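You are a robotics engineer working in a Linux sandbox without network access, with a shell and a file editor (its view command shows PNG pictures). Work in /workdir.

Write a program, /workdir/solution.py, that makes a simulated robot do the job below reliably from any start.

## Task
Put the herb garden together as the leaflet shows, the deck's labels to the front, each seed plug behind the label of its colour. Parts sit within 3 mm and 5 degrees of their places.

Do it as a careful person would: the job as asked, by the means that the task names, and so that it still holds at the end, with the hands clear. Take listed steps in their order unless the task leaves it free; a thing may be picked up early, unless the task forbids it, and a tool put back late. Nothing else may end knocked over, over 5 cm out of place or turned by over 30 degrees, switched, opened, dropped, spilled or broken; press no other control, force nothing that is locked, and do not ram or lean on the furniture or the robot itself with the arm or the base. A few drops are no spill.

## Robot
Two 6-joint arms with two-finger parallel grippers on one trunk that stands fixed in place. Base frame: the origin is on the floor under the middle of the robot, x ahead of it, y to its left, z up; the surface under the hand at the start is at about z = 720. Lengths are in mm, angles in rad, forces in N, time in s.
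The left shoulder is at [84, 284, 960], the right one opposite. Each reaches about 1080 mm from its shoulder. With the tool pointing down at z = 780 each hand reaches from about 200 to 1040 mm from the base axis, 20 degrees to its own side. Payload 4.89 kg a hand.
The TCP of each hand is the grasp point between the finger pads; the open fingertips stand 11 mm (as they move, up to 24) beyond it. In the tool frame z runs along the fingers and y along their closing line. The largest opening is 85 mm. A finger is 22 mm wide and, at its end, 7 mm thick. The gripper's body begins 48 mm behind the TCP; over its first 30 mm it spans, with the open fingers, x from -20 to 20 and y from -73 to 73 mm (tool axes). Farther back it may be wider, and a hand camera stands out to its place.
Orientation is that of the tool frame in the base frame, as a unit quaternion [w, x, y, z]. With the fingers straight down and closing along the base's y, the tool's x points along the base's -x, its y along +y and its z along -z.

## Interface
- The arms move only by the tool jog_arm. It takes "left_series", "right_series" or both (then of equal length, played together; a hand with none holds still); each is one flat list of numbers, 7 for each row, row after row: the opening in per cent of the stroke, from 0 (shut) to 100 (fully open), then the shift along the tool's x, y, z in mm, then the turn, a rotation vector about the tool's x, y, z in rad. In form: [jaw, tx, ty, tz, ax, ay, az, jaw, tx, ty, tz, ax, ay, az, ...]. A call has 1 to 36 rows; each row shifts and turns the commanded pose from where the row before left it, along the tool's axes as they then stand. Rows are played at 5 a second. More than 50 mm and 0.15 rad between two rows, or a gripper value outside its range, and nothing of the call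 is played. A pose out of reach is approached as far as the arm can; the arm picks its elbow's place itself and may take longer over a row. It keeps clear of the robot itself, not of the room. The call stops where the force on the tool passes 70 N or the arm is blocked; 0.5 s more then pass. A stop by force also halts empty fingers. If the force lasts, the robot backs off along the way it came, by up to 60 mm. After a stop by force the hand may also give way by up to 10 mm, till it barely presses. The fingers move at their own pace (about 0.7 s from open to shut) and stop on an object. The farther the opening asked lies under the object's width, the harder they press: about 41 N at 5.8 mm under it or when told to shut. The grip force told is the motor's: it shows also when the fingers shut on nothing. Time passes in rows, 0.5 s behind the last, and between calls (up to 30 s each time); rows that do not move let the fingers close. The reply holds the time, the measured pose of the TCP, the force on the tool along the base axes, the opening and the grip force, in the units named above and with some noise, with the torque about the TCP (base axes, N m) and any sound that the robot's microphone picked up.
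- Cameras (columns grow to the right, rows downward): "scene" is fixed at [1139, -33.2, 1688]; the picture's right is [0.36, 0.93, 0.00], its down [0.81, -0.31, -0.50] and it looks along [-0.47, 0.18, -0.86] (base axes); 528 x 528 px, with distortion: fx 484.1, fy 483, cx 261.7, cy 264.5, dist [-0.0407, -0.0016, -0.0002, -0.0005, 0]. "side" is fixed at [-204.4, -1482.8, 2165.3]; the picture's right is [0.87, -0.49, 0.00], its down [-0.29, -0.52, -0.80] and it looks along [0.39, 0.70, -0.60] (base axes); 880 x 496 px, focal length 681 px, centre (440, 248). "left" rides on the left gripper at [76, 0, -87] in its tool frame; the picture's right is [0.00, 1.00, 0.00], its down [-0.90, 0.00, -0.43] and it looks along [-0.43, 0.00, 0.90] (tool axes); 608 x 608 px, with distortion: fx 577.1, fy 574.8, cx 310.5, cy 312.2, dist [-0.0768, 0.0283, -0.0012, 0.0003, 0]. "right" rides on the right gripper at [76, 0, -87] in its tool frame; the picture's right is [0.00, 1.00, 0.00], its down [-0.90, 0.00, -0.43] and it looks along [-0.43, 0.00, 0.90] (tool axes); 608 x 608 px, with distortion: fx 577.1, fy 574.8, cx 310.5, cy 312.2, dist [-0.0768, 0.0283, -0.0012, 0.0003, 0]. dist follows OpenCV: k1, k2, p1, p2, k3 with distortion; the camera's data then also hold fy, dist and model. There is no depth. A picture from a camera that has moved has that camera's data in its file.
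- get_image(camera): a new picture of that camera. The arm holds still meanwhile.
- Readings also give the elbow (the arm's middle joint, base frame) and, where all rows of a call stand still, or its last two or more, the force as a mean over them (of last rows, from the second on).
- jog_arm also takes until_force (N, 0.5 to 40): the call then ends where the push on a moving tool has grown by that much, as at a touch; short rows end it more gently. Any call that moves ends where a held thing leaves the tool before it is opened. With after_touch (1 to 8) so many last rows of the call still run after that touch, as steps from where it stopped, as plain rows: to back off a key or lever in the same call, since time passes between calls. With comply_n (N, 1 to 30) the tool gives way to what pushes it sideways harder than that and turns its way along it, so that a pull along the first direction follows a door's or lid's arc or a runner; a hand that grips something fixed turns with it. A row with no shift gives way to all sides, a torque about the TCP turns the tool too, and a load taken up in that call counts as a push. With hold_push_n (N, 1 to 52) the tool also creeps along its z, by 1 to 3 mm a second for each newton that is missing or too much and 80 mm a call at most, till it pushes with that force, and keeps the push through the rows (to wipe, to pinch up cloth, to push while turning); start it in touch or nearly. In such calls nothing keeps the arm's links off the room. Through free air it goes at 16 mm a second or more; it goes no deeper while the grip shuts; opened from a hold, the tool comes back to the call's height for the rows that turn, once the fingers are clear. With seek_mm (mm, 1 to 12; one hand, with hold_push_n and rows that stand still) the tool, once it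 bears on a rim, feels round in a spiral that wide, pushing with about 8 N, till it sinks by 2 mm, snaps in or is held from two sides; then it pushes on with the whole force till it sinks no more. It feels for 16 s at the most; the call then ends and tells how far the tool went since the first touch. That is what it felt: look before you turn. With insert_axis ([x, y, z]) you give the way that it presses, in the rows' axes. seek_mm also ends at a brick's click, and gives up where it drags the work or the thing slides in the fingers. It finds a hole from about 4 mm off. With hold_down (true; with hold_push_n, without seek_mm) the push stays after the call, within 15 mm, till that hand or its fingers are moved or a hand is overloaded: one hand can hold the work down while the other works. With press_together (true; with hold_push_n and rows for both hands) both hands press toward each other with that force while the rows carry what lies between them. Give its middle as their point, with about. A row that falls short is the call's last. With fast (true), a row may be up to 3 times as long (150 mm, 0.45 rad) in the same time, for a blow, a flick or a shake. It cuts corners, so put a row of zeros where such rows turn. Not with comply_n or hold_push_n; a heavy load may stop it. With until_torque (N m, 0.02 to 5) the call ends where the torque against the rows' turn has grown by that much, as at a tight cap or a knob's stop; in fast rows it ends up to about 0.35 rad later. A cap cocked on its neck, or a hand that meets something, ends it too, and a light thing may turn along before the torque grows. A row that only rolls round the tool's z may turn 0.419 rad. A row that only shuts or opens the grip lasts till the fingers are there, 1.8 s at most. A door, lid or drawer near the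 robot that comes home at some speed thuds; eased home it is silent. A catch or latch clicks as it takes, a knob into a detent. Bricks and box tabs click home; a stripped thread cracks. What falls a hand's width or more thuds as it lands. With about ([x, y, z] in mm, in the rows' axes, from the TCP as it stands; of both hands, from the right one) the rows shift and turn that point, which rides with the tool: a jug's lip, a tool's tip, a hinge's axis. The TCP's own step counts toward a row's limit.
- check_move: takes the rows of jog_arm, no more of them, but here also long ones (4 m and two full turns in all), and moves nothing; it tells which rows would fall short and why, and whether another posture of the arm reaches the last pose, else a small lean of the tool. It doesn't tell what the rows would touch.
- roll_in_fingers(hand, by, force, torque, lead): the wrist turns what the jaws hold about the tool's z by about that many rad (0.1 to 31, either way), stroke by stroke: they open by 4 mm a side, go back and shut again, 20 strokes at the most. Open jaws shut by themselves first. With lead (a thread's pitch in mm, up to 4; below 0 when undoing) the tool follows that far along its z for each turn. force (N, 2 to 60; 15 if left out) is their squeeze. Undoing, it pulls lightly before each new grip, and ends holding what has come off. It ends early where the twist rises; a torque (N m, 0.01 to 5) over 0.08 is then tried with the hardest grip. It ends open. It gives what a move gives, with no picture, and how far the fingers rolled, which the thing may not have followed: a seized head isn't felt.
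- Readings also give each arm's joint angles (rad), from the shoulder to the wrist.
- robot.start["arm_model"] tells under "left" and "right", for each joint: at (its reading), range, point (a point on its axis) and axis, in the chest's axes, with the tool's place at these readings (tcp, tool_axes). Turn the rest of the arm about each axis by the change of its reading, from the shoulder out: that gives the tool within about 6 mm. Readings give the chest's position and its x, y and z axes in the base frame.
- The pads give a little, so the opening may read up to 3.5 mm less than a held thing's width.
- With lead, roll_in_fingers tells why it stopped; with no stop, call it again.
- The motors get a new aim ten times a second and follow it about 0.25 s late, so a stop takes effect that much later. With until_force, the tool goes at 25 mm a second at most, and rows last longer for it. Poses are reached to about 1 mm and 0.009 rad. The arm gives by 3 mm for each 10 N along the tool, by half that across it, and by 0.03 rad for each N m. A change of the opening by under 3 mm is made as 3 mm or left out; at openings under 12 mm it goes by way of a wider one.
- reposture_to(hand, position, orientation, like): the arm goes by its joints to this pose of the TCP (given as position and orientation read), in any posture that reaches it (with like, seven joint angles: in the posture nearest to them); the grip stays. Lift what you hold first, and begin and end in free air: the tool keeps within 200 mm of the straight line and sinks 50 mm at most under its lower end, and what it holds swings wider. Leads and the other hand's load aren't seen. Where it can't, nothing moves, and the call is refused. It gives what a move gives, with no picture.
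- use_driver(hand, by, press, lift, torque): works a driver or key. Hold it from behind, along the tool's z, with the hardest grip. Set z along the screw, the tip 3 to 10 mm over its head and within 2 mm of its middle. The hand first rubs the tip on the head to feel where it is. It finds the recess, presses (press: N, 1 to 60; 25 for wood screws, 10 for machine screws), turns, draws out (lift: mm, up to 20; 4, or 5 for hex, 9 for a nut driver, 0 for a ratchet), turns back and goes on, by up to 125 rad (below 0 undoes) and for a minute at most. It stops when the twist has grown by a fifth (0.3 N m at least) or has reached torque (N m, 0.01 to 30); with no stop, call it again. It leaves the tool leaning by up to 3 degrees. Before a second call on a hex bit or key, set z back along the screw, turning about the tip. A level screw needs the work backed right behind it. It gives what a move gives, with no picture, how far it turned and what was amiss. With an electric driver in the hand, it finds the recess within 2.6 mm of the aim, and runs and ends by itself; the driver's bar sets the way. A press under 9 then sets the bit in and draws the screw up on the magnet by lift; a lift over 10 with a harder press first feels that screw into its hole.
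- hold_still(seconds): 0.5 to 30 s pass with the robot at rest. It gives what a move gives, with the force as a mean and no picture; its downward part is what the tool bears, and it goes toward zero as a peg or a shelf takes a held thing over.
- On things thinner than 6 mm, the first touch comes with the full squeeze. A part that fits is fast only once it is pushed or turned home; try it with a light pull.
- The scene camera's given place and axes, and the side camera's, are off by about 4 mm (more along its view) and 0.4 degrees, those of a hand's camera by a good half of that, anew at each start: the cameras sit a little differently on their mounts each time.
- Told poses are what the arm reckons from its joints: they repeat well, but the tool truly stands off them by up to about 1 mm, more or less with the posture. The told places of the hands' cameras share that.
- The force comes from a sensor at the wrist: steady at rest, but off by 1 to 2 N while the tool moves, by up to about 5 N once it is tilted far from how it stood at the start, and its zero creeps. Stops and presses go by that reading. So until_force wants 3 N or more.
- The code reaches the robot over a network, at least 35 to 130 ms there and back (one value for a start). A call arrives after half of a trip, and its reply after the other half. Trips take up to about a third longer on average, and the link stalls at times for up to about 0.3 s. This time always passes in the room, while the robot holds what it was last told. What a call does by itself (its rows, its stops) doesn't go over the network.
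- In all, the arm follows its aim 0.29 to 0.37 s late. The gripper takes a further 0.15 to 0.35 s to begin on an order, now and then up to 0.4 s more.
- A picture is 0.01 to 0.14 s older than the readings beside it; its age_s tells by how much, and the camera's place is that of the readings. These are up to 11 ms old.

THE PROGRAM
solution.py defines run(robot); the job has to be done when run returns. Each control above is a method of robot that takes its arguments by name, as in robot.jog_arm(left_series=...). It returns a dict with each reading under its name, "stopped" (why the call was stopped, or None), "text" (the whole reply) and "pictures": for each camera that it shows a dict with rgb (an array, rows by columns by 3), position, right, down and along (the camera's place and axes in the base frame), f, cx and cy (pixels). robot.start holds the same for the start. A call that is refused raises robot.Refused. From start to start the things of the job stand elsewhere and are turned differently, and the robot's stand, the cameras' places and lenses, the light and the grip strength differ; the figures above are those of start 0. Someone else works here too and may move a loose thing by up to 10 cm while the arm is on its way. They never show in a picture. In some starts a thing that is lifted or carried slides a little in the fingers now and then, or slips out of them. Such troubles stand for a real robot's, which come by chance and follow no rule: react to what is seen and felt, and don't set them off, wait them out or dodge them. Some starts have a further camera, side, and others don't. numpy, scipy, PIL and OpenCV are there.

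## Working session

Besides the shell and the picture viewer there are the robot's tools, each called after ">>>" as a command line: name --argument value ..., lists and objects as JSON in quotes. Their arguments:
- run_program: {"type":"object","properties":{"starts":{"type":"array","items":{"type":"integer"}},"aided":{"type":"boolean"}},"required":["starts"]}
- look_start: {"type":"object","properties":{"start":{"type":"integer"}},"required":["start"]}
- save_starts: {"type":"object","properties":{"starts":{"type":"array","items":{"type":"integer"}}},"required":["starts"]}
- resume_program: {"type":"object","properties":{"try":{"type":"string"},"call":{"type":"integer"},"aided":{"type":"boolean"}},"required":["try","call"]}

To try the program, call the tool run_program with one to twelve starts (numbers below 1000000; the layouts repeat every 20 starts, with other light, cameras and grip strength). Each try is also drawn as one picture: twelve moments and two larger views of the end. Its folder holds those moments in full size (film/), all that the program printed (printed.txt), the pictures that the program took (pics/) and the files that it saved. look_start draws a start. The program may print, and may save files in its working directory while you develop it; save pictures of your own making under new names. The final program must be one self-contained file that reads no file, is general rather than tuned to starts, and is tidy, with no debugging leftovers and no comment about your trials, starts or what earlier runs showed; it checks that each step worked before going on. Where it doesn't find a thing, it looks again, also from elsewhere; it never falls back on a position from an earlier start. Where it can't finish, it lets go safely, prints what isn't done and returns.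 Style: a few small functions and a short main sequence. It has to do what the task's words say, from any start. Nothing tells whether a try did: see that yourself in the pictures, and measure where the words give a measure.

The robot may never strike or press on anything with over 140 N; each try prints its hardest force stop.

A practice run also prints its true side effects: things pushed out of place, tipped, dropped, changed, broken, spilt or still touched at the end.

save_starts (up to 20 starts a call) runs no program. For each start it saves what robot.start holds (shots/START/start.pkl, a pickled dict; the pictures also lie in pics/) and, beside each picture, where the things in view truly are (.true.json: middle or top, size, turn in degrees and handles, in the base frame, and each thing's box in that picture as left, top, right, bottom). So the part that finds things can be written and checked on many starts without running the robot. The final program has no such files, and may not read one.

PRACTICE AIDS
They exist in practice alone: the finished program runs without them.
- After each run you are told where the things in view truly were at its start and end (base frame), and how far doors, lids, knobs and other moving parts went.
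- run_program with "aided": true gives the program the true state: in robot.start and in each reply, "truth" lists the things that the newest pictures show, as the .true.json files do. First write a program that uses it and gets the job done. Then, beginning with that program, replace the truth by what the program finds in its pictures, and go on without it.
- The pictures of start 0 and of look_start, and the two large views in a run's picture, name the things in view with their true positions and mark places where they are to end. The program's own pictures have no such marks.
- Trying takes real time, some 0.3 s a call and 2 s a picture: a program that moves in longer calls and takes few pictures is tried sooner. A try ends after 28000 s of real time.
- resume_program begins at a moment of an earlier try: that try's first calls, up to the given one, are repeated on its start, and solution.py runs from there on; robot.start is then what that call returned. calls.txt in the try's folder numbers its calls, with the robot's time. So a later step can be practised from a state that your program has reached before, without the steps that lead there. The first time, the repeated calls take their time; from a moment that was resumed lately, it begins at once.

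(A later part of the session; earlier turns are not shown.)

>>> run_program --starts '[0,1,2,7,13,14,15,16,17,18,19]' --aided true

```text
start 0: the program ran to its end; ended at 1152 s after 620 calls; force stops 0; side effects: none; picture: runs/020_start0/film.png
truly, at the start (base frame, mm): herb garden tank middle [677.0, 182.0, 755.0], turned -92.0 degrees; planting deck middle [700.0, 589.0, 733.0], turned 0.0 degrees; net pot middle [786.0, 108.0, 745.0], turned -152.0 degrees; green seed plug middle [676.0, -46.0, 742.0], turned -15.0 degrees; grow dome middle [489.0, -106.0, 736.0], turned 158.0 degrees; net pot middle [431.0, 213.0, 745.0], turned -80.0 degrees; purple seed plug middle [839.0, -57.0, 742.0], turned 26.0 degrees; grow dome middle [683.0, -200.0, 736.0], turned -106.0 degrees; net pot middle [828.0, 350.0, 745.0], turned 173.0 degrees; yellow seed plug middle [558.0, -111.0, 742.0], turned 51.0 degrees; grow dome middle [596.0, -249.0, 736.0], turned -147.0 degrees; net pot middle [532.0, 701.0, 745.0], turned -141.0 degrees; orange seed plug middle [550.0, -6.0, 742.0], turned -52.0 degrees; grow dome middle [798.0, -178.0, 736.0], turned 93.0 degrees; net pot middle [797.0, 248.0, 745.0], turned -80.0 degrees; blue seed plug middle [791.0, -109.0, 742.0], turned 38.0 degrees
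truly, at the end (base frame, mm): herb garden tank middle [679.0, 182.0, 755.0], turned -92.0 degrees; planting deck middle [679.0, 182.0, 796.0], turned -93.0 degrees; net pot middle [677.0, 181.0, 778.0], turned 166.0 degrees; green seed plug middle [682.0, 293.0, 793.0], turned -79.0 degrees; grow dome middle [682.0, 293.0, 808.0], turned 127.0 degrees; net pot middle [682.0, 294.0, 778.0], turned -82.0 degrees; purple seed plug middle [680.0, 238.0, 793.0], turned 24.0 degrees; grow dome middle [676.0, 181.0, 808.0], turned -148.0 degrees; net pot middle [675.0, 125.0, 778.0], turned 119.0 degrees; yellow seed plug middle [676.0, 182.0, 793.0], turned 50.0 degrees; grow dome middle [675.0, 125.0, 808.0], turned -160.0 degrees; net pot middle [672.0, 70.0, 778.0], turned -90.0 degrees; orange seed plug middle [675.0, 126.0, 793.0], turned -54.0 degrees; grow dome middle [672.0, 71.0, 808.0], turned 141.0 degrees; net pot middle [680.0, 238.0, 778.0], turned -42.0 degrees; blue seed plug middle [671.0, 70.0, 793.0], turned 45.0 degrees
Trouble: test drop pot
Trouble: the left hand did not get to its goal (it fell short)
Trouble: the right hand did not get to its goal (it fell short)
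Trouble: test drop dome
Trouble: test drop post
Trouble: there is no room to take the post
Trouble: there is no room to take the post
Trouble: test drop post
Trouble: there is no room to take the post
Trouble: there is no room to take the post
Not fitted: post, lamp

start 1: the program ran to its end; ended at 1285 s after 714 calls; force stops 0; side effects: none; picture: runs/020_start1/film.png
truly, at the start (base frame, mm): herb garden tank middle [648.0, 156.0, 755.0], turned -92.0 degrees; planting deck middle [649.0, 549.0, 733.0], turned -3.0 degrees; net pot middle [403.0, 336.0, 745.0], turned -108.0 degrees; green seed plug middle [766.0, -22.0, 742.0], turned -43.0 degrees; grow dome middle [395.0, -344.0, 736.0], turned -74.0 degrees; net pot middle [554.0, 443.0, 745.0], turned -32.0 degrees; purple seed plug middle [637.0, -102.0, 742.0], turned -114.0 degrees; grow dome middle [699.0, -182.0, 736.0], turned -117.0 degrees; net pot middle [640.0, 432.0, 745.0], turned 41.0 degrees; yellow seed plug middle [412.0, -110.0, 742.0], turned -114.0 degrees; grow dome middle [370.0, -21.0, 736.0], turned -90.0 degrees; net pot middle [451.0, 111.0, 745.0], turned 72.0 degrees; orange seed plug middle [473.0, -42.0, 742.0], turned -84.0 degrees; grow dome middle [517.0, -219.0, 736.0], turned -80.0 degrees; net pot middle [751.0, 159.0, 745.0], turned 39.0 degrees; blue seed plug middle [576.0, -196.0, 742.0], turned -119.0 degrees
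truly, at the end (base frame, mm): herb garden tank middle [648.0, 156.0, 755.0], turned -92.0 degrees; planting deck middle [649.0, 157.0, 796.0], turned -92.0 degrees; net pot middle [645.0, 101.0, 778.0], turned -150.0 degrees; green seed plug middle [650.0, 269.0, 793.0], turned -46.0 degrees; grow dome middle [647.0, 157.0, 808.0], turned -115.0 degrees; net pot middle [642.0, 45.0, 778.0], turned -57.0 degrees; purple seed plug middle [648.0, 212.0, 793.0], turned -117.0 degrees; grow dome middle [643.0, 45.0, 808.0], turned -173.0 degrees; net pot middle [646.0, 157.0, 778.0], turned 0.0 degrees; yellow seed plug middle [646.0, 157.0, 793.0], turned -90.0 degrees; grow dome middle [649.0, 213.0, 808.0], turned -132.0 degrees; net pot middle [651.0, 269.0, 778.0], turned 70.0 degrees; orange seed plug middle [644.0, 101.0, 793.0], turned -86.0 degrees; grow dome middle [645.0, 100.0, 808.0], turned -121.0 degrees; net pot middle [649.0, 213.0, 778.0], turned -2.0 degrees; blue seed plug middle [642.0, 45.0, 793.0], turned -109.0 degrees
Trouble: test drop pot
Trouble: test drop yellow plug
Trouble: test drop blue plug
Trouble: test drop dome
Trouble: test drop post
Trouble: test drop post
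The herb garden is put together.

start 2: the program ran to its end; ended at 1001 s after 545 calls; force stops 0; side effects: none; picture: runs/020_start2/film.png
truly, at the start (base frame, mm): herb garden tank middle [491.0, -29.0, 755.0], turned -92.0 degrees; planting deck middle [519.0, 434.0, 733.0], turned 171.0 degrees; net pot middle [402.0, 201.0, 745.0], turned -126.0 degrees; green seed plug middle [398.0, -118.0, 742.0], turned -99.0 degrees; grow dome middle [326.0, -318.0, 736.0], turned -119.0 degrees; net pot middle [613.0, -44.0, 745.0], turned -58.0 degrees; purple seed plug middle [542.0, -282.0, 742.0], turned -6.0 degrees; grow dome middle [618.0, -446.0, 736.0], turned 109.0 degrees; net pot middle [385.0, 283.0, 745.0], turned 103.0 degrees; yellow seed plug middle [484.0, -343.0, 742.0], turned -93.0 degrees; grow dome middle [426.0, -381.0, 736.0], turned 48.0 degrees; net pot middle [475.0, 213.0, 745.0], turned 31.0 degrees; orange seed plug middle [429.0, -246.0, 742.0], turned -9.0 degrees; grow dome middle [460.0, -561.0, 736.0], turned -5.0 degrees; net pot middle [560.0, 248.0, 745.0], turned 58.0 degrees; blue seed plug middle [455.0, -294.0, 742.0], turned 106.0 degrees
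truly, at the end (base frame, mm): herb garden tank middle [493.0, -31.0, 755.0], turned -92.0 degrees; planting deck middle [493.0, -31.0, 796.0], turned -92.0 degrees; net pot middle [495.0, 80.0, 778.0], turned -129.0 degrees; green seed plug middle [495.0, 81.0, 793.0], turned -92.0 degrees; grow dome middle [326.0, -318.0, 736.0], turned -119.0 degrees; net pot middle [488.0, -87.0, 778.0], turned -100.0 degrees; purple seed plug middle [493.0, 25.0, 793.0], turned 1.0 degrees; grow dome middle [618.0, -446.0, 736.0], turned 109.0 degrees; net pot middle [487.0, -144.0, 778.0], turned 63.0 degrees; yellow seed plug middle [492.0, -31.0, 793.0], turned -79.0 degrees; grow dome middle [426.0, -381.0, 736.0], turned 48.0 degrees; net pot middle [493.0, 25.0, 778.0], turned 69.0 degrees; orange seed plug middle [488.0, -87.0, 793.0], turned -80.0 degrees; grow dome middle [460.0, -561.0, 736.0], turned -5.0 degrees; net pot middle [491.0, -31.0, 778.0], turned 16.0 degrees; blue seed plug middle [444.0, -323.0, 732.0], turned 167.0 degrees
Trouble: the left hand did not get to its goal (stopped in row 4 (left hand): the held thing left the tool; the commanded pose is now the measured one)
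Trouble: test drop pot
Trouble: test drop yellow plug
Trouble: the right hand did not get to its goal (stopped in row 6 (right hand): the held thing left the tool; the commanded pose is now the measured one)
Trouble: test drop blue plug
Trouble: the blue plug is no longer where it was
Trouble: the blue plug is no longer where it was
Trouble: the blue plug is no longer where it was
Trouble: the blue plug is no longer where it was
Not fitted: blue plug, dome, dome, dome, dome, dome, post, post, lamp

start 7: the program ran to its end; ended at 1412 s after 761 calls; force stops 0; side effects: none; picture: runs/020_start7/film.png
truly, at the start (base frame, mm): herb garden tank middle [544.0, 64.0, 755.0], turned -95.0 degrees; planting deck middle [601.0, 505.0, 733.0], turned 85.0 degrees; net pot middle [685.0, 228.0, 745.0], turned 120.0 degrees; green seed plug middle [551.0, -166.0, 742.0], turned -81.0 degrees; grow dome middle [386.0, -240.0, 736.0], turned -157.0 degrees; net pot middle [437.0, 265.0, 745.0], turned 165.0 degrees; purple seed plug middle [664.0, -129.0, 742.0], turned -98.0 degrees; grow dome middle [438.0, -444.0, 736.0], turned 95.0 degrees; net pot middle [589.0, 305.0, 745.0], turned 33.0 degrees; yellow seed plug middle [524.0, -265.0, 742.0], turned -103.0 degrees; grow dome middle [402.0, -356.0, 736.0], turned -64.0 degrees; net pot middle [436.0, 370.0, 745.0], turned 107.0 degrees; orange seed plug middle [489.0, -207.0, 742.0], turned -66.0 degrees; grow dome middle [621.0, -274.0, 736.0], turned 137.0 degrees; net pot middle [692.0, -29.0, 745.0], turned -41.0 degrees; blue seed plug middle [608.0, -175.0, 742.0], turned -99.0 degrees
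truly, at the end (base frame, mm): herb garden tank middle [544.0, 64.0, 755.0], turned -95.0 degrees; planting deck middle [544.0, 63.0, 796.0], turned -95.0 degrees; net pot middle [542.0, 63.0, 778.0], turned 75.0 degrees; green seed plug middle [550.0, 175.0, 793.0], turned -26.0 degrees; grow dome middle [550.0, 175.0, 808.0], turned -132.0 degrees; net pot middle [551.0, 175.0, 778.0], turned 160.0 degrees; purple seed plug middle [546.0, 120.0, 793.0], turned -103.0 degrees; grow dome middle [539.0, 7.0, 808.0], turned 51.0 degrees; net pot middle [546.0, 119.0, 778.0], turned -11.0 degrees; yellow seed plug middle [542.0, 64.0, 793.0], turned -100.0 degrees; grow dome middle [533.0, -49.0, 808.0], turned 69.0 degrees; net pot middle [539.0, 7.0, 778.0], turned 62.0 degrees; orange seed plug middle [538.0, 8.0, 793.0], turned -71.0 degrees; grow dome middle [542.0, 62.0, 808.0], turned 171.0 degrees; net pot middle [533.0, -49.0, 778.0], turned -53.0 degrees; blue seed plug middle [533.0, -49.0, 793.0], turned -142.0 degrees
Trouble: test drop pot
Trouble: test drop yellow plug
Trouble: test drop blue plug
Trouble: test drop dome
Trouble: test drop post
Trouble: test drop post
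Trouble: there is no room to take the post
Trouble: there is no room to take the post
Trouble: there is no room to take the post
The herb garden is put together.

start 13: the program ran to its end; ended at 908 s after 474 calls; force stops 0; side effects: none; picture: runs/020_start13/film.png
truly, at the start (base frame, mm): herb garden tank middle [535.0, 77.0, 755.0], turned -90.0 degrees; planting deck middle [566.0, 496.0, 733.0], turned -2.0 degrees; net pot middle [673.0, 158.0, 745.0], turned -32.0 degrees; green seed plug middle [397.0, -49.0, 742.0], turned 87.0 degrees; grow dome middle [454.0, -338.0, 736.0], turned 140.0 degrees; net pot middle [466.0, 385.0, 745.0], turned -154.0 degrees; purple seed plug middle [622.0, -156.0, 742.0], turned 33.0 degrees; grow dome middle [594.0, -403.0, 736.0], turned -120.0 degrees; net pot middle [371.0, 262.0, 745.0], turned 150.0 degrees; yellow seed plug middle [547.0, -148.0, 742.0], turned -61.0 degrees; grow dome middle [362.0, -205.0, 736.0], turned -123.0 degrees; net pot middle [442.0, 179.0, 745.0], turned -38.0 degrees; orange seed plug middle [470.0, -206.0, 742.0], turned -86.0 degrees; grow dome middle [436.0, -480.0, 736.0], turned -53.0 degrees; net pot middle [459.0, 611.0, 745.0], turned 57.0 degrees; blue seed plug middle [397.0, -113.0, 742.0], turned -66.0 degrees
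truly, at the end (base frame, mm): herb garden tank middle [535.0, 77.0, 755.0], turned -90.0 degrees; planting deck middle [535.0, 77.0, 796.0], turned -90.0 degrees; net pot middle [533.0, 132.0, 778.0], turned -72.0 degrees; green seed plug middle [533.0, 188.0, 793.0], turned 85.0 degrees; grow dome middle [533.0, 77.0, 808.0], turned 99.0 degrees; net pot middle [533.0, 21.0, 778.0], turned 166.0 degrees; purple seed plug middle [533.0, 133.0, 793.0], turned 33.0 degrees; grow dome middle [533.0, 21.0, 808.0], turned -160.0 degrees; net pot middle [533.0, 76.0, 778.0], turned 109.0 degrees; yellow seed plug middle [533.0, 77.0, 793.0], turned -1.0 degrees; grow dome middle [534.0, 133.0, 808.0], turned -164.0 degrees; net pot middle [533.0, 189.0, 778.0], turned -39.0 degrees; orange seed plug middle [532.0, 22.0, 793.0], turned -86.0 degrees; grow dome middle [534.0, -36.0, 808.0], turned -93.0 degrees; net pot middle [533.0, -36.0, 778.0], turned 18.0 degrees; blue seed plug middle [533.0, -35.0, 793.0], turned -66.0 degrees
Trouble: the post has not found its seat
Trouble: the post is no longer where it was
Trouble: there is no room to take the post
Trouble: there is no room to take the post
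Trouble: there is no room to take the post
Not fitted: post, lamp

start 14: the program ran to its end; ended at 783 s after 434 calls; force stops 0; side effects: none; picture: runs/020_start14/film.png
truly, at the start (base frame, mm): herb garden tank middle [623.0, 153.0, 755.0], turned -92.0 degrees; planting deck middle [642.0, 611.0, 733.0], turned -162.0 degrees; net pot middle [734.0, 265.0, 745.0], turned -62.0 degrees; green seed plug middle [684.0, -88.0, 742.0], turned -57.0 degrees; grow dome middle [748.0, -387.0, 736.0], turned -135.0 degrees; net pot middle [465.0, 332.0, 745.0], turned -153.0 degrees; purple seed plug middle [783.0, -60.0, 742.0], turned -163.0 degrees; grow dome middle [771.0, -171.0, 736.0], turned 54.0 degrees; net pot middle [544.0, 478.0, 745.0], turned -54.0 degrees; yellow seed plug middle [435.0, -118.0, 742.0], turned -93.0 degrees; grow dome middle [374.0, -16.0, 736.0], turned 79.0 degrees; net pot middle [374.0, 301.0, 745.0], turned 179.0 degrees; orange seed plug middle [574.0, -94.0, 742.0], turned -98.0 degrees; grow dome middle [640.0, -221.0, 736.0], turned -40.0 degrees; net pot middle [745.0, 151.0, 745.0], turned 40.0 degrees; blue seed plug middle [630.0, -85.0, 742.0], turned -73.0 degrees
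truly, at the end (base frame, mm): herb garden tank middle [625.0, 152.0, 755.0], turned -92.0 degrees; planting deck middle [625.0, 152.0, 796.0], turned -92.0 degrees; net pot middle [625.0, 208.0, 778.0], turned -104.0 degrees; green seed plug middle [627.0, 264.0, 793.0], turned -50.0 degrees; grow dome middle [620.0, 42.0, 808.0], turned -97.0 degrees; net pot middle [627.0, 264.0, 778.0], turned -156.0 degrees; purple seed plug middle [625.0, 208.0, 793.0], turned -166.0 degrees; grow dome middle [621.0, 97.0, 808.0], turned 91.0 degrees; net pot middle [619.0, 41.0, 778.0], turned -96.0 degrees; yellow seed plug middle [624.0, 153.0, 793.0], turned -96.0 degrees; grow dome middle [626.0, 207.0, 808.0], turned 36.0 degrees; net pot middle [621.0, 97.0, 778.0], turned -143.0 degrees; orange seed plug middle [621.0, 97.0, 793.0], turned -101.0 degrees; grow dome middle [623.0, 154.0, 808.0], turned -3.0 degrees; net pot middle [623.0, 153.0, 778.0], turned -3.0 degrees; blue seed plug middle [620.0, 41.0, 793.0], turned -126.0 degrees
The herb garden is put together.

start 15: the program ran to its end; ended at 827 s after 460 calls; force stops 0; side effects: none; picture: runs/020_start15/film.png
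truly, at the start (base frame, mm): herb garden tank middle [535.0, 77.0, 755.0], turned -90.0 degrees; planting deck middle [488.0, 530.0, 733.0], turned -10.0 degrees; net pot middle [329.0, 237.0, 745.0], turned 14.0 degrees; green seed plug middle [438.0, 0.0, 742.0], turned -15.0 degrees; grow dome middle [575.0, -224.0, 736.0], turned 18.0 degrees; net pot middle [407.0, 315.0, 745.0], turned -119.0 degrees; purple seed plug middle [637.0, -168.0, 742.0], turned -159.0 degrees; grow dome middle [495.0, -333.0, 736.0], turned -10.0 degrees; net pot middle [480.0, 390.0, 745.0], turned 118.0 degrees; yellow seed plug middle [433.0, -228.0, 742.0], turned -99.0 degrees; grow dome middle [677.0, -68.0, 736.0], turned 104.0 degrees; net pot middle [397.0, 412.0, 745.0], turned -101.0 degrees; orange seed plug middle [477.0, -143.0, 742.0], turned 84.0 degrees; grow dome middle [393.0, -318.0, 736.0], turned -65.0 degrees; net pot middle [654.0, 237.0, 745.0], turned -172.0 degrees; blue seed plug middle [520.0, -195.0, 742.0], turned -97.0 degrees
truly, at the end (base frame, mm): herb garden tank middle [536.0, 77.0, 755.0], turned -90.0 degrees; planting deck middle [536.0, 77.0, 796.0], turned -90.0 degrees; net pot middle [534.0, 188.0, 778.0], turned 15.0 degrees; green seed plug middle [534.0, 188.0, 793.0], turned -13.0 degrees; grow dome middle [534.0, 132.0, 808.0], turned 57.0 degrees; net pot middle [534.0, 76.0, 778.0], turned -158.0 degrees; purple seed plug middle [534.0, 132.0, 793.0], turned -176.0 degrees; grow dome middle [534.0, 21.0, 808.0], turned 29.0 degrees; net pot middle [534.0, 20.0, 778.0], turned 78.0 degrees; yellow seed plug middle [534.0, 77.0, 793.0], turned -99.0 degrees; grow dome middle [535.0, 188.0, 808.0], turned 144.0 degrees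; net pot middle [534.0, -36.0, 778.0], turned -142.0 degrees; orange seed plug middle [535.0, 21.0, 793.0], turned 54.0 degrees; grow dome middle [535.0, -36.0, 808.0], turned -26.0 degrees; net pot middle [534.0, 132.0, 778.0], turned 148.0 degrees; blue seed plug middle [534.0, -37.0, 793.0], turned -98.0 degrees
Trouble: the purple plug is no longer where it was
The herb garden is put together.

start 16: the program ran to its end; ended at 786 s after 443 calls; force stops 0; side effects: none; picture: runs/020_start16/film.png
truly, at the start (base frame, mm): herb garden tank middle [585.0, 59.0, 755.0], turned -90.0 degrees; planting deck middle [623.0, 447.0, 733.0], turned 1.0 degrees; net pot middle [390.0, 47.0, 745.0], turned 29.0 degrees; green seed plug middle [578.0, -190.0, 742.0], turned 17.0 degrees; grow dome middle [388.0, -96.0, 736.0], turned 165.0 degrees; net pot middle [327.0, 258.0, 745.0], turned 166.0 degrees; purple seed plug middle [643.0, -187.0, 742.0], turned -63.0 degrees; grow dome middle [296.0, -119.0, 736.0], turned 144.0 degrees; net pot middle [308.0, 70.0, 745.0], turned -52.0 degrees; yellow seed plug middle [449.0, -253.0, 742.0], turned -140.0 degrees; grow dome middle [592.0, -351.0, 736.0], turned 3.0 degrees; net pot middle [567.0, 546.0, 745.0], turned -164.0 degrees; orange seed plug middle [421.0, -171.0, 742.0], turned -85.0 degrees; grow dome middle [326.0, -220.0, 736.0], turned -75.0 degrees; net pot middle [715.0, 24.0, 745.0], turned 105.0 degrees; blue seed plug middle [680.0, -286.0, 742.0], turned -99.0 degrees
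truly, at the end (base frame, mm): herb garden tank middle [585.0, 59.0, 755.0], turned -90.0 degrees; planting deck middle [586.0, 59.0, 796.0], turned -90.0 degrees; net pot middle [583.0, 171.0, 778.0], turned 29.0 degrees; green seed plug middle [583.0, 171.0, 793.0], turned 17.0 degrees; grow dome middle [583.0, 172.0, 808.0], turned -165.0 degrees; net pot middle [583.0, 4.0, 778.0], turned 126.0 degrees; purple seed plug middle [584.0, 116.0, 793.0], turned -53.0 degrees; grow dome middle [585.0, 115.0, 808.0], turned 103.0 degrees; net pot middle [584.0, 60.0, 778.0], turned -91.0 degrees; yellow seed plug middle [584.0, 59.0, 793.0], turned -144.0 degrees; grow dome middle [583.0, 4.0, 808.0], turned 43.0 degrees; net pot middle [583.0, -52.0, 778.0], turned -144.0 degrees; orange seed plug middle [583.0, 4.0, 793.0], turned -85.0 degrees; grow dome middle [583.0, 60.0, 808.0], turned -35.0 degrees; net pot middle [584.0, 115.0, 778.0], turned 66.0 degrees; blue seed plug middle [583.0, -53.0, 793.0], turned -99.0 degrees
The herb garden is put together.

start 17: the program ran to its end; ended at 289 s after 149 calls; force stops 0; side effects: none; picture: runs/020_start17/film.png
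truly, at the start (base frame, mm): herb garden tank middle [698.0, 8.0, 755.0], turned -88.0 degrees; planting deck middle [599.0, 436.0, 733.0], turned 177.0 degrees; net pot middle [461.0, 212.0, 745.0], turned -118.0 degrees; green seed plug middle [653.0, -216.0, 742.0], turned -159.0 degrees; grow dome middle [809.0, -216.0, 736.0], turned -161.0 degrees; net pot middle [840.0, 91.0, 745.0], turned -73.0 degrees; purple seed plug middle [748.0, -259.0, 742.0], turned -59.0 degrees; grow dome middle [769.0, -336.0, 736.0], turned -106.0 degrees; net pot middle [795.0, 351.0, 745.0], turned 69.0 degrees; yellow seed plug middle [461.0, -201.0, 742.0], turned -125.0 degrees; grow dome middle [779.0, -518.0, 736.0], turned -94.0 degrees; net pot middle [680.0, 299.0, 745.0], turned -16.0 degrees; orange seed plug middle [587.0, -290.0, 742.0], turned -108.0 degrees; grow dome middle [471.0, -343.0, 736.0], turned 77.0 degrees; net pot middle [816.0, -53.0, 745.0], turned 39.0 degrees; blue seed plug middle [676.0, -353.0, 742.0], turned -94.0 degrees
truly, at the end (base frame, mm): herb garden tank middle [701.0, 7.0, 755.0], turned -88.0 degrees; planting deck middle [699.0, 7.0, 766.0], turned -88.0 degrees; net pot middle [461.0, 212.0, 745.0], turned -118.0 degrees; green seed plug middle [653.0, -216.0, 742.0], turned -159.0 degrees; grow dome middle [809.0, -216.0, 736.0], turned -161.0 degrees; net pot middle [840.0, 91.0, 745.0], turned -73.0 degrees; purple seed plug middle [748.0, -259.0, 742.0], turned -59.0 degrees; grow dome middle [769.0, -336.0, 736.0], turned -106.0 degrees; net pot middle [795.0, 351.0, 745.0], turned 69.0 degrees; yellow seed plug middle [461.0, -201.0, 742.0], turned -125.0 degrees; grow dome middle [779.0, -518.0, 736.0], turned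 -94.0 degrees; net pot middle [680.0, 299.0, 745.0], turned -16.0 degrees; orange seed plug middle [587.0, -290.0, 742.0], turned -108.0 degrees; grow dome middle [471.0, -343.0, 736.0], turned 77.0 degrees; net pot middle [816.0, -53.0, 745.0], turned 39.0 degrees; blue seed plug middle [676.0, -353.0, 742.0], turned -94.0 degrees
Trouble: the fingers have missed the deck
Trouble: no deck is to be seen
Trouble: no deck is to be seen
Trouble: no deck is to be seen
Trouble: no deck is to be seen
Not fitted: deck, pot, pot, pot, pot, pot, green plug, purple plug, yellow plug, orange plug, blue plug, dome, dome, dome, dome, dome, post, post, lamp

start 18: the program ran to its end; ended at 838 s after 468 calls; force stops 0; side effects: none; picture: runs/020_start18/film.png
truly, at the start (base frame, mm): herb garden tank middle [677.0, 121.0, 755.0], turned -91.0 degrees; planting deck middle [700.0, 539.0, 733.0], turned 0.0 degrees; net pot middle [460.0, 159.0, 745.0], turned -101.0 degrees; green seed plug middle [644.0, -98.0, 742.0], turned -83.0 degrees; grow dome middle [823.0, -142.0, 736.0], turned -70.0 degrees; net pot middle [521.0, 357.0, 745.0], turned -95.0 degrees; purple seed plug middle [723.0, -143.0, 742.0], turned -93.0 degrees; grow dome middle [488.0, -74.0, 736.0], turned 138.0 degrees; net pot middle [669.0, 632.0, 745.0], turned -5.0 degrees; yellow seed plug middle [612.0, -157.0, 742.0], turned -87.0 degrees; grow dome middle [816.0, -34.0, 736.0], turned 161.0 degrees; net pot middle [815.0, 227.0, 745.0], turned 126.0 degrees; orange seed plug middle [476.0, -1.0, 742.0], turned 16.0 degrees; grow dome middle [453.0, -149.0, 736.0], turned -144.0 degrees; net pot middle [601.0, 415.0, 745.0], turned 118.0 degrees; blue seed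 plug middle [750.0, -194.0, 742.0], turned -113.0 degrees
truly, at the end (base frame, mm): herb garden tank middle [677.0, 121.0, 755.0], turned -91.0 degrees; planting deck middle [677.0, 122.0, 796.0], turned -91.0 degrees; net pot middle [677.0, 233.0, 778.0], turned -103.0 degrees; green seed plug middle [676.0, 233.0, 793.0], turned -144.0 degrees; grow dome middle [674.0, 8.0, 808.0], turned -112.0 degrees; net pot middle [675.0, 121.0, 778.0], turned -137.0 degrees; purple seed plug middle [675.0, 178.0, 793.0], turned -94.0 degrees; grow dome middle [678.0, 234.0, 808.0], turned 166.0 degrees; net pot middle [673.0, 9.0, 778.0], turned -47.0 degrees; yellow seed plug middle [675.0, 121.0, 793.0], turned -88.0 degrees; grow dome middle [675.0, 122.0, 808.0], turned 120.0 degrees; net pot middle [676.0, 178.0, 778.0], turned 85.0 degrees; orange seed plug middle [674.0, 65.0, 793.0], turned 15.0 degrees; grow dome middle [674.0, 65.0, 808.0], turned 176.0 degrees; net pot middle [675.0, 65.0, 778.0], turned 77.0 degrees; blue seed plug middle [673.0, 9.0, 793.0], turned -115.0 degrees
Trouble: the post has not found its seat
The herb garden is put together.

start 19: the program ran to its end; ended at 969 s after 509 calls; force stops 0; side effects: none; picture: runs/020_start19/film.png
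truly, at the start (base frame, mm): herb garden tank middle [691.0, 125.0, 755.0], turned -87.0 degrees; planting deck middle [578.0, 568.0, 733.0], turned -7.0 degrees; net pot middle [635.0, 458.0, 745.0], turned -99.0 degrees; green seed plug middle [698.0, -99.0, 742.0], turned -99.0 degrees; grow dome middle [786.0, -302.0, 736.0], turned 77.0 degrees; net pot middle [744.0, 367.0, 745.0], turned 164.0 degrees; purple seed plug middle [805.0, -10.0, 742.0], turned -29.0 degrees; grow dome middle [595.0, -234.0, 736.0], turned 166.0 degrees; net pot middle [544.0, 441.0, 745.0], turned -24.0 degrees; yellow seed plug middle [469.0, -63.0, 742.0], turned -97.0 degrees; grow dome middle [516.0, -292.0, 736.0], turned 126.0 degrees; net pot middle [663.0, 364.0, 745.0], turned -110.0 degrees; orange seed plug middle [596.0, -90.0, 742.0], turned -64.0 degrees; grow dome middle [652.0, -417.0, 736.0], turned 39.0 degrees; net pot middle [821.0, 111.0, 745.0], turned 123.0 degrees; blue seed plug middle [570.0, -157.0, 742.0], turned -60.0 degrees
truly, at the end (base frame, mm): herb garden tank middle [692.0, 125.0, 755.0], turned -87.0 degrees; planting deck middle [692.0, 124.0, 796.0], turned -87.0 degrees; net pot middle [694.0, 69.0, 778.0], turned -142.0 degrees; green seed plug middle [684.0, 237.0, 793.0], turned -26.0 degrees; grow dome middle [769.0, 51.0, 740.0], turned 136.0 degrees; net pot middle [691.0, 124.0, 778.0], turned 128.0 degrees; purple seed plug middle [687.0, 180.0, 793.0], turned -50.0 degrees; grow dome middle [685.0, 237.0, 808.0], turned -161.0 degrees; net pot middle [696.0, 12.0, 778.0], turned -61.0 degrees; yellow seed plug middle [690.0, 123.0, 793.0], turned -105.0 degrees; grow dome middle [688.0, 181.0, 808.0], turned 170.0 degrees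; net pot middle [688.0, 180.0, 778.0], turned -147.0 degrees; orange seed plug middle [693.0, 69.0, 793.0], turned -70.0 degrees; grow dome middle [693.0, 69.0, 808.0], turned 82.0 degrees; net pot middle [685.0, 237.0, 778.0], turned 126.0 degrees; blue seed plug middle [696.0, 12.0, 793.0], turned -66.0 degrees
Trouble: the purple plug is no longer where it was
Trouble: the right hand did not get to its goal (stopped in row 8 (right hand): the held thing left the tool; the commanded pose is now the measured one)
Trouble: the dome is no longer where it was
Trouble: there is no room to take the dome
Trouble: the dome is no longer where it was
Trouble: the dome is no longer where it was
Trouble: there is no room to take the dome
Not fitted: dome, post, post, lamp
```

```bash
cd /workdir && ls && wc -l src/*.py && cat src/a_geometry.py src/b_parts.py
```

```text
build.py
cal.pkl
cam0.py
det.pkl
dev.py
devhooks.py
ed.py
lg.py
lib0.py
mont.py
o1.txt
o2.txt
pics
runs
shots
show.py
sm.py
solution.py
src
src_v1
st.py
stand.pkl
start0
t1.py
t10.py
t11.py
t12.py
t13.py
t14.py
t15.py
t16.py
t17.py
t18.py
t19.py
t2.py
t20.py
t21.py
t22.py
t23.py
t24.py
t25.py
t26.py
t27.py
t3.py
t4.py
t5.py
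t6.py
t7.py
t8.py
t9.py
v
x1.py
x2.py
x3.py
x4.py
xlib.py
   76 src/a_geometry.py
  106 src/b_parts.py
  242 src/c_vision.py
  128 src/d_hand.py
  161 src/e_bench.py
  363 src/f_work.py
 1076 total
"""Put the herb garden together: deck, pots, plugs, domes, posts, lamp.

Lengths are in mm, angles in degrees, and a pose is a 4 x 4 matrix in the base frame.
"""
from collections import namedtuple
from contextlib import suppress
from copy import copy
from itertools import cycle, product

import cv2
import numpy as np
from scipy import fft
from scipy.spatial.transform import Rotation

TABLE = 720.0


# ---------------------------------------------------------------- geometry

def shift(x=0.0, y=0.0, z=0.0):
    pose = np.eye(4)
    pose[:3, 3] = x, y, z
    return pose


def turn(x=0.0, y=0.0, z=0.0):
    """The pose that turns by this rotation vector."""
    pose = np.eye(4)
    pose[:3, :3] = cv2.Rodrigues(np.radians([x, y, z]))[0]
    return pose


def nudge(step):
    """The pose of three shifts and three turns."""
    return shift(*step[:3]) @ turn(*step[3:])


def raised(pose, height):
    return shift(z=height) @ pose


def apply(pose, points):
    return np.asarray(points) @ pose[:3, :3].T + pose[:3, 3]


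def place_of(pose):
    return pose[:3, 3].copy()


def yaw_of(pose):
    return np.degrees(np.arctan2(pose[1, 0], pose[0, 0]))


def upright(pose):
    return pose[2, 2] > 0.9


def lying(pose):
    return abs(pose[2, 2]) < 0.5


def wrap(angle, period=360):
    return (angle + period / 2) % period - period / 2


def box(xs, ys, zs):
    return np.array(list(product(xs, ys, zs)), float)


def rings(*profile, x=0.0, y=0.0):
    """Points on circles, each given as (radius, height), round an upright axis."""
    angles = np.linspace(0, 2 * np.pi, 48, endpoint=False)
    return np.array([(x + r * np.cos(a), y + r * np.sin(a), z) for r, z in profile for a in angles])


inverse, norm = np.linalg.inv, np.linalg.norm


# ---------------------------------------------------------------- the parts

# Colours are (log red/green, log green/blue): WOOD is the table's, HUES count from it.
WOOD = (0.13, 0.15)
HUES = {"green": (-0.66, 0.27), "purple": (0.19, -0.82), "yellow": (0.03, 0.87),
        "orange": (0.45, 0.45), "blue": (-0.5, -0.72)}
# Other looks, as weights of those two numbers and of the brightness.
LOOKS = {"dark": (0, 0, -1.7), "grey": (-3, -3, 0), "warm": (3, 3, 0), "clear": (-16, 0, 0), "shiny": (-2, -2, 2.5)}

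# A shape is a list of convex pieces, each with its look and the pieces that it lies behind.
Piece = namedtuple("Piece", "look points behind", defaults=[()])

ROW = dict(zip(HUES, (-112, -56, 0, 56, 112)))
SOCKETS = (-162, 162)


class Kind:
    """A sort of part. Its origin is the middle of its underside.

    It looks the same again after a turn by period (0 if it is round), and from near by it is known by its marks.
    The fingertips take it at the point grip, where it is so wide, and it sinks into its seat by depth.
    If it falls, it may come to rest tilted by one of the angles in falls.
    """

    def __init__(self, name, shape, period=0, marks=None, grip=(0, 0, 0), width=0, depth=0, falls=()):
        self.name, self.shape, self.period, self.marks = name, shape, period, marks or shape
        self.grip, self.width, self.depth = grip, width, depth
        self.points = np.vstack([piece.points for piece in shape])
        self.size = norm(self.points[:, :2], axis=1).max()
        self.height = self.points[:, 2].max()
        self.long = max(self.size, self.height) > 100
        self.rests = [self.on_table(turn(y=tilt)) for tilt in (0, *falls)]

    def middle(self, pose):
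        return apply(pose, (0, 0, self.height / 2))

    def on_table(self, pose):
        """The pose, turned like this one, in which it touches the table with its middle over x = y = 0."""
        return shift(*-self.middle(pose)[:2], TABLE - apply(pose, self.points)[:, 2].min()) @ pose

    def play(self, pose):
        """How it can shift and turn while it rests in this way."""
        return 30, 30, 0, 0, 0, 20 * bool(self.period or lying(pose))


HOLES = [Piece("dark", rings((8.2, 70), x=x)) for x in SOCKETS]
GAUGE = [Piece("dark", box((104, 113.5), (-50,), (18, 52)))]
LABELS = [Piece(hue, box((x - 22.7, x + 22.7), (-41.8, -26.4), (5.5,))) for hue, x in ROW.items()]
TANK = Kind("tank", [*HOLES, Piece("grey", np.vstack([rings((7, 0), (10, 4), (10, 68.5), (9, 70), x=x, y=y)
                                                      for x in (-170, 170) for y in (-40, 40)]))], period=180)
DECK = Kind("deck", [*LABELS, Piece("grey", box((-144, 144), (-45.5, 45.5), (0, 5)), [6]),
                     Piece("grey", box((-139, 139), (37, 43), (5, 26)), [5]),
                     *(Piece("warm", rings((16, 5), x=x, y=-2), [6]) for x in ROW.values())],
            period=360, marks=LABELS, grip=(0, 40, 12), width=6, depth=7)
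LAMP = Kind("lamp", [Piece("grey", rings((7.15, 20.4))), Piece("warm", box((-180, 180), (-25, 25), (17, 18.5))),
                     Piece(None, box((-180, 180), (-25, 25), (0, 17)))],
            period=180, grip=(0, 0, 3), width=50, depth=12.5)
STAND = Kind("stand", [Piece("warm", box((-60, 60), (-25, 25), (0, 32)))], period=180)
POT = Kind("pot", [Piece("dark", rings((17.5, 39.6), (17.5, 48.2), (17, 49.2)), [1, 2]),
                   Piece("dark", rings((20.2, 35.5), (20.2, 39.6)), [0, 2]),
                   Piece("dark", rings((12.3, 0), (16.5, 30), (16.5, 35.5)), [0, 1])],
           grip=(0, 0, 41), width=35, depth=34, falls=(77.5, 180))
CAPS = [Piece(hue, rings((12.4, 35.4), (12.4, 43.6))) for hue in HUES]
SOIL = Piece("dark", rings((10.3, 0), (12.4, 20), (12.4, 35)), [0])
PLUGS = {cap.look: Kind(cap.look + " plug", [cap, SOIL], marks=[cap],
                        grip=(0, 0, 34), width=25, depth=32, falls=(90, 180)) for cap in CAPS}
DOME = Kind("dome", [Piece("clear", rings((19, 0), (19.9, 25), (18.9, 30), (17.3, 33)))],
            marks=[Piece("clear", rings((20, 0), (20.3, 26), (18.7, 31), (16.4, 33)))],
            grip=(0, 0, 14), width=42, depth=23, falls=(90, 180))
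POST = Kind("post", [Piece("shiny", rings((8, 168.7), (6.8, 170))),
                     Piece("shiny", rings((6.8, 0), (8, 1.3), (8, 168.7)), [0])],
            grip=(0, 0, 140), width=16, depth=31.5, falls=(90,))

# The leaflet: each part with its seat on the tank, whose front faces along its -y.
LEAFLET = [(DECK, shift(z=63)),
           *((POT, shift(x, -2, 33)) for x in ROW.values()),
           *((PLUGS[hue], shift(x, -2, 51)) for hue, x in ROW.items()),
           *((DOME, shift(x, -2, 71.5)) for x in ROW.values()),
           *((POST, shift(x, 0, 38.5)) for x in SOCKETS),
           (LAMP, shift(z=196))]
FITTED_LABELS = [Piece(look, points + (0, 0, 63)) for look, points, _ in LABELS]
POST_TOPS = [Piece("shiny", POST.shape[0].points + (x, 0, 38.5)) for x in SOCKETS]


def tip(width):
    """How far the fingertips stand beyond the TCP at this opening."""
    return np.sqrt(57.15 ** 2 - (width / 2 - 6) ** 2) - 32.7


def finger_boxes(width, margin=0.0):
    """Pad, finger and knuckle of both sides, in the tool frame."""
    half, end = width / 2, tip(width)
    return [box((-x - margin, x + margin), (side * (half + inner - margin), side * (half + outer + margin)),
                (end - low + margin, end - high))
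            for side in (-1, 1)
            for x, inner, outer, low, high in ((11, 0, 7, 0, 38), (11, 5, 14.5, 6, 45), (15, 5, 34, 42, 60))]


# The middle of the wrist, and palm, body, camera and wrist, in the tool frame.
WRIST = (0, 0, -242)
HAND_BOXES = [box((-20, 20), (-68, 68), (-80, -40)), box((-55, 40), (-40, 40), (-190, -78)),
              box((40, 100), (-22, 22), (-135, -85)), box((-60, 60), (-60, 60), (-300, -150))]
# The wrist's first joint and the end of the forearm, in the frame of that joint.
ARM_BOXES = [box((-42, 42), (-180, 50), (-42, 42)), box((-150, 0), (-42, 42), (-42, 42))]
```

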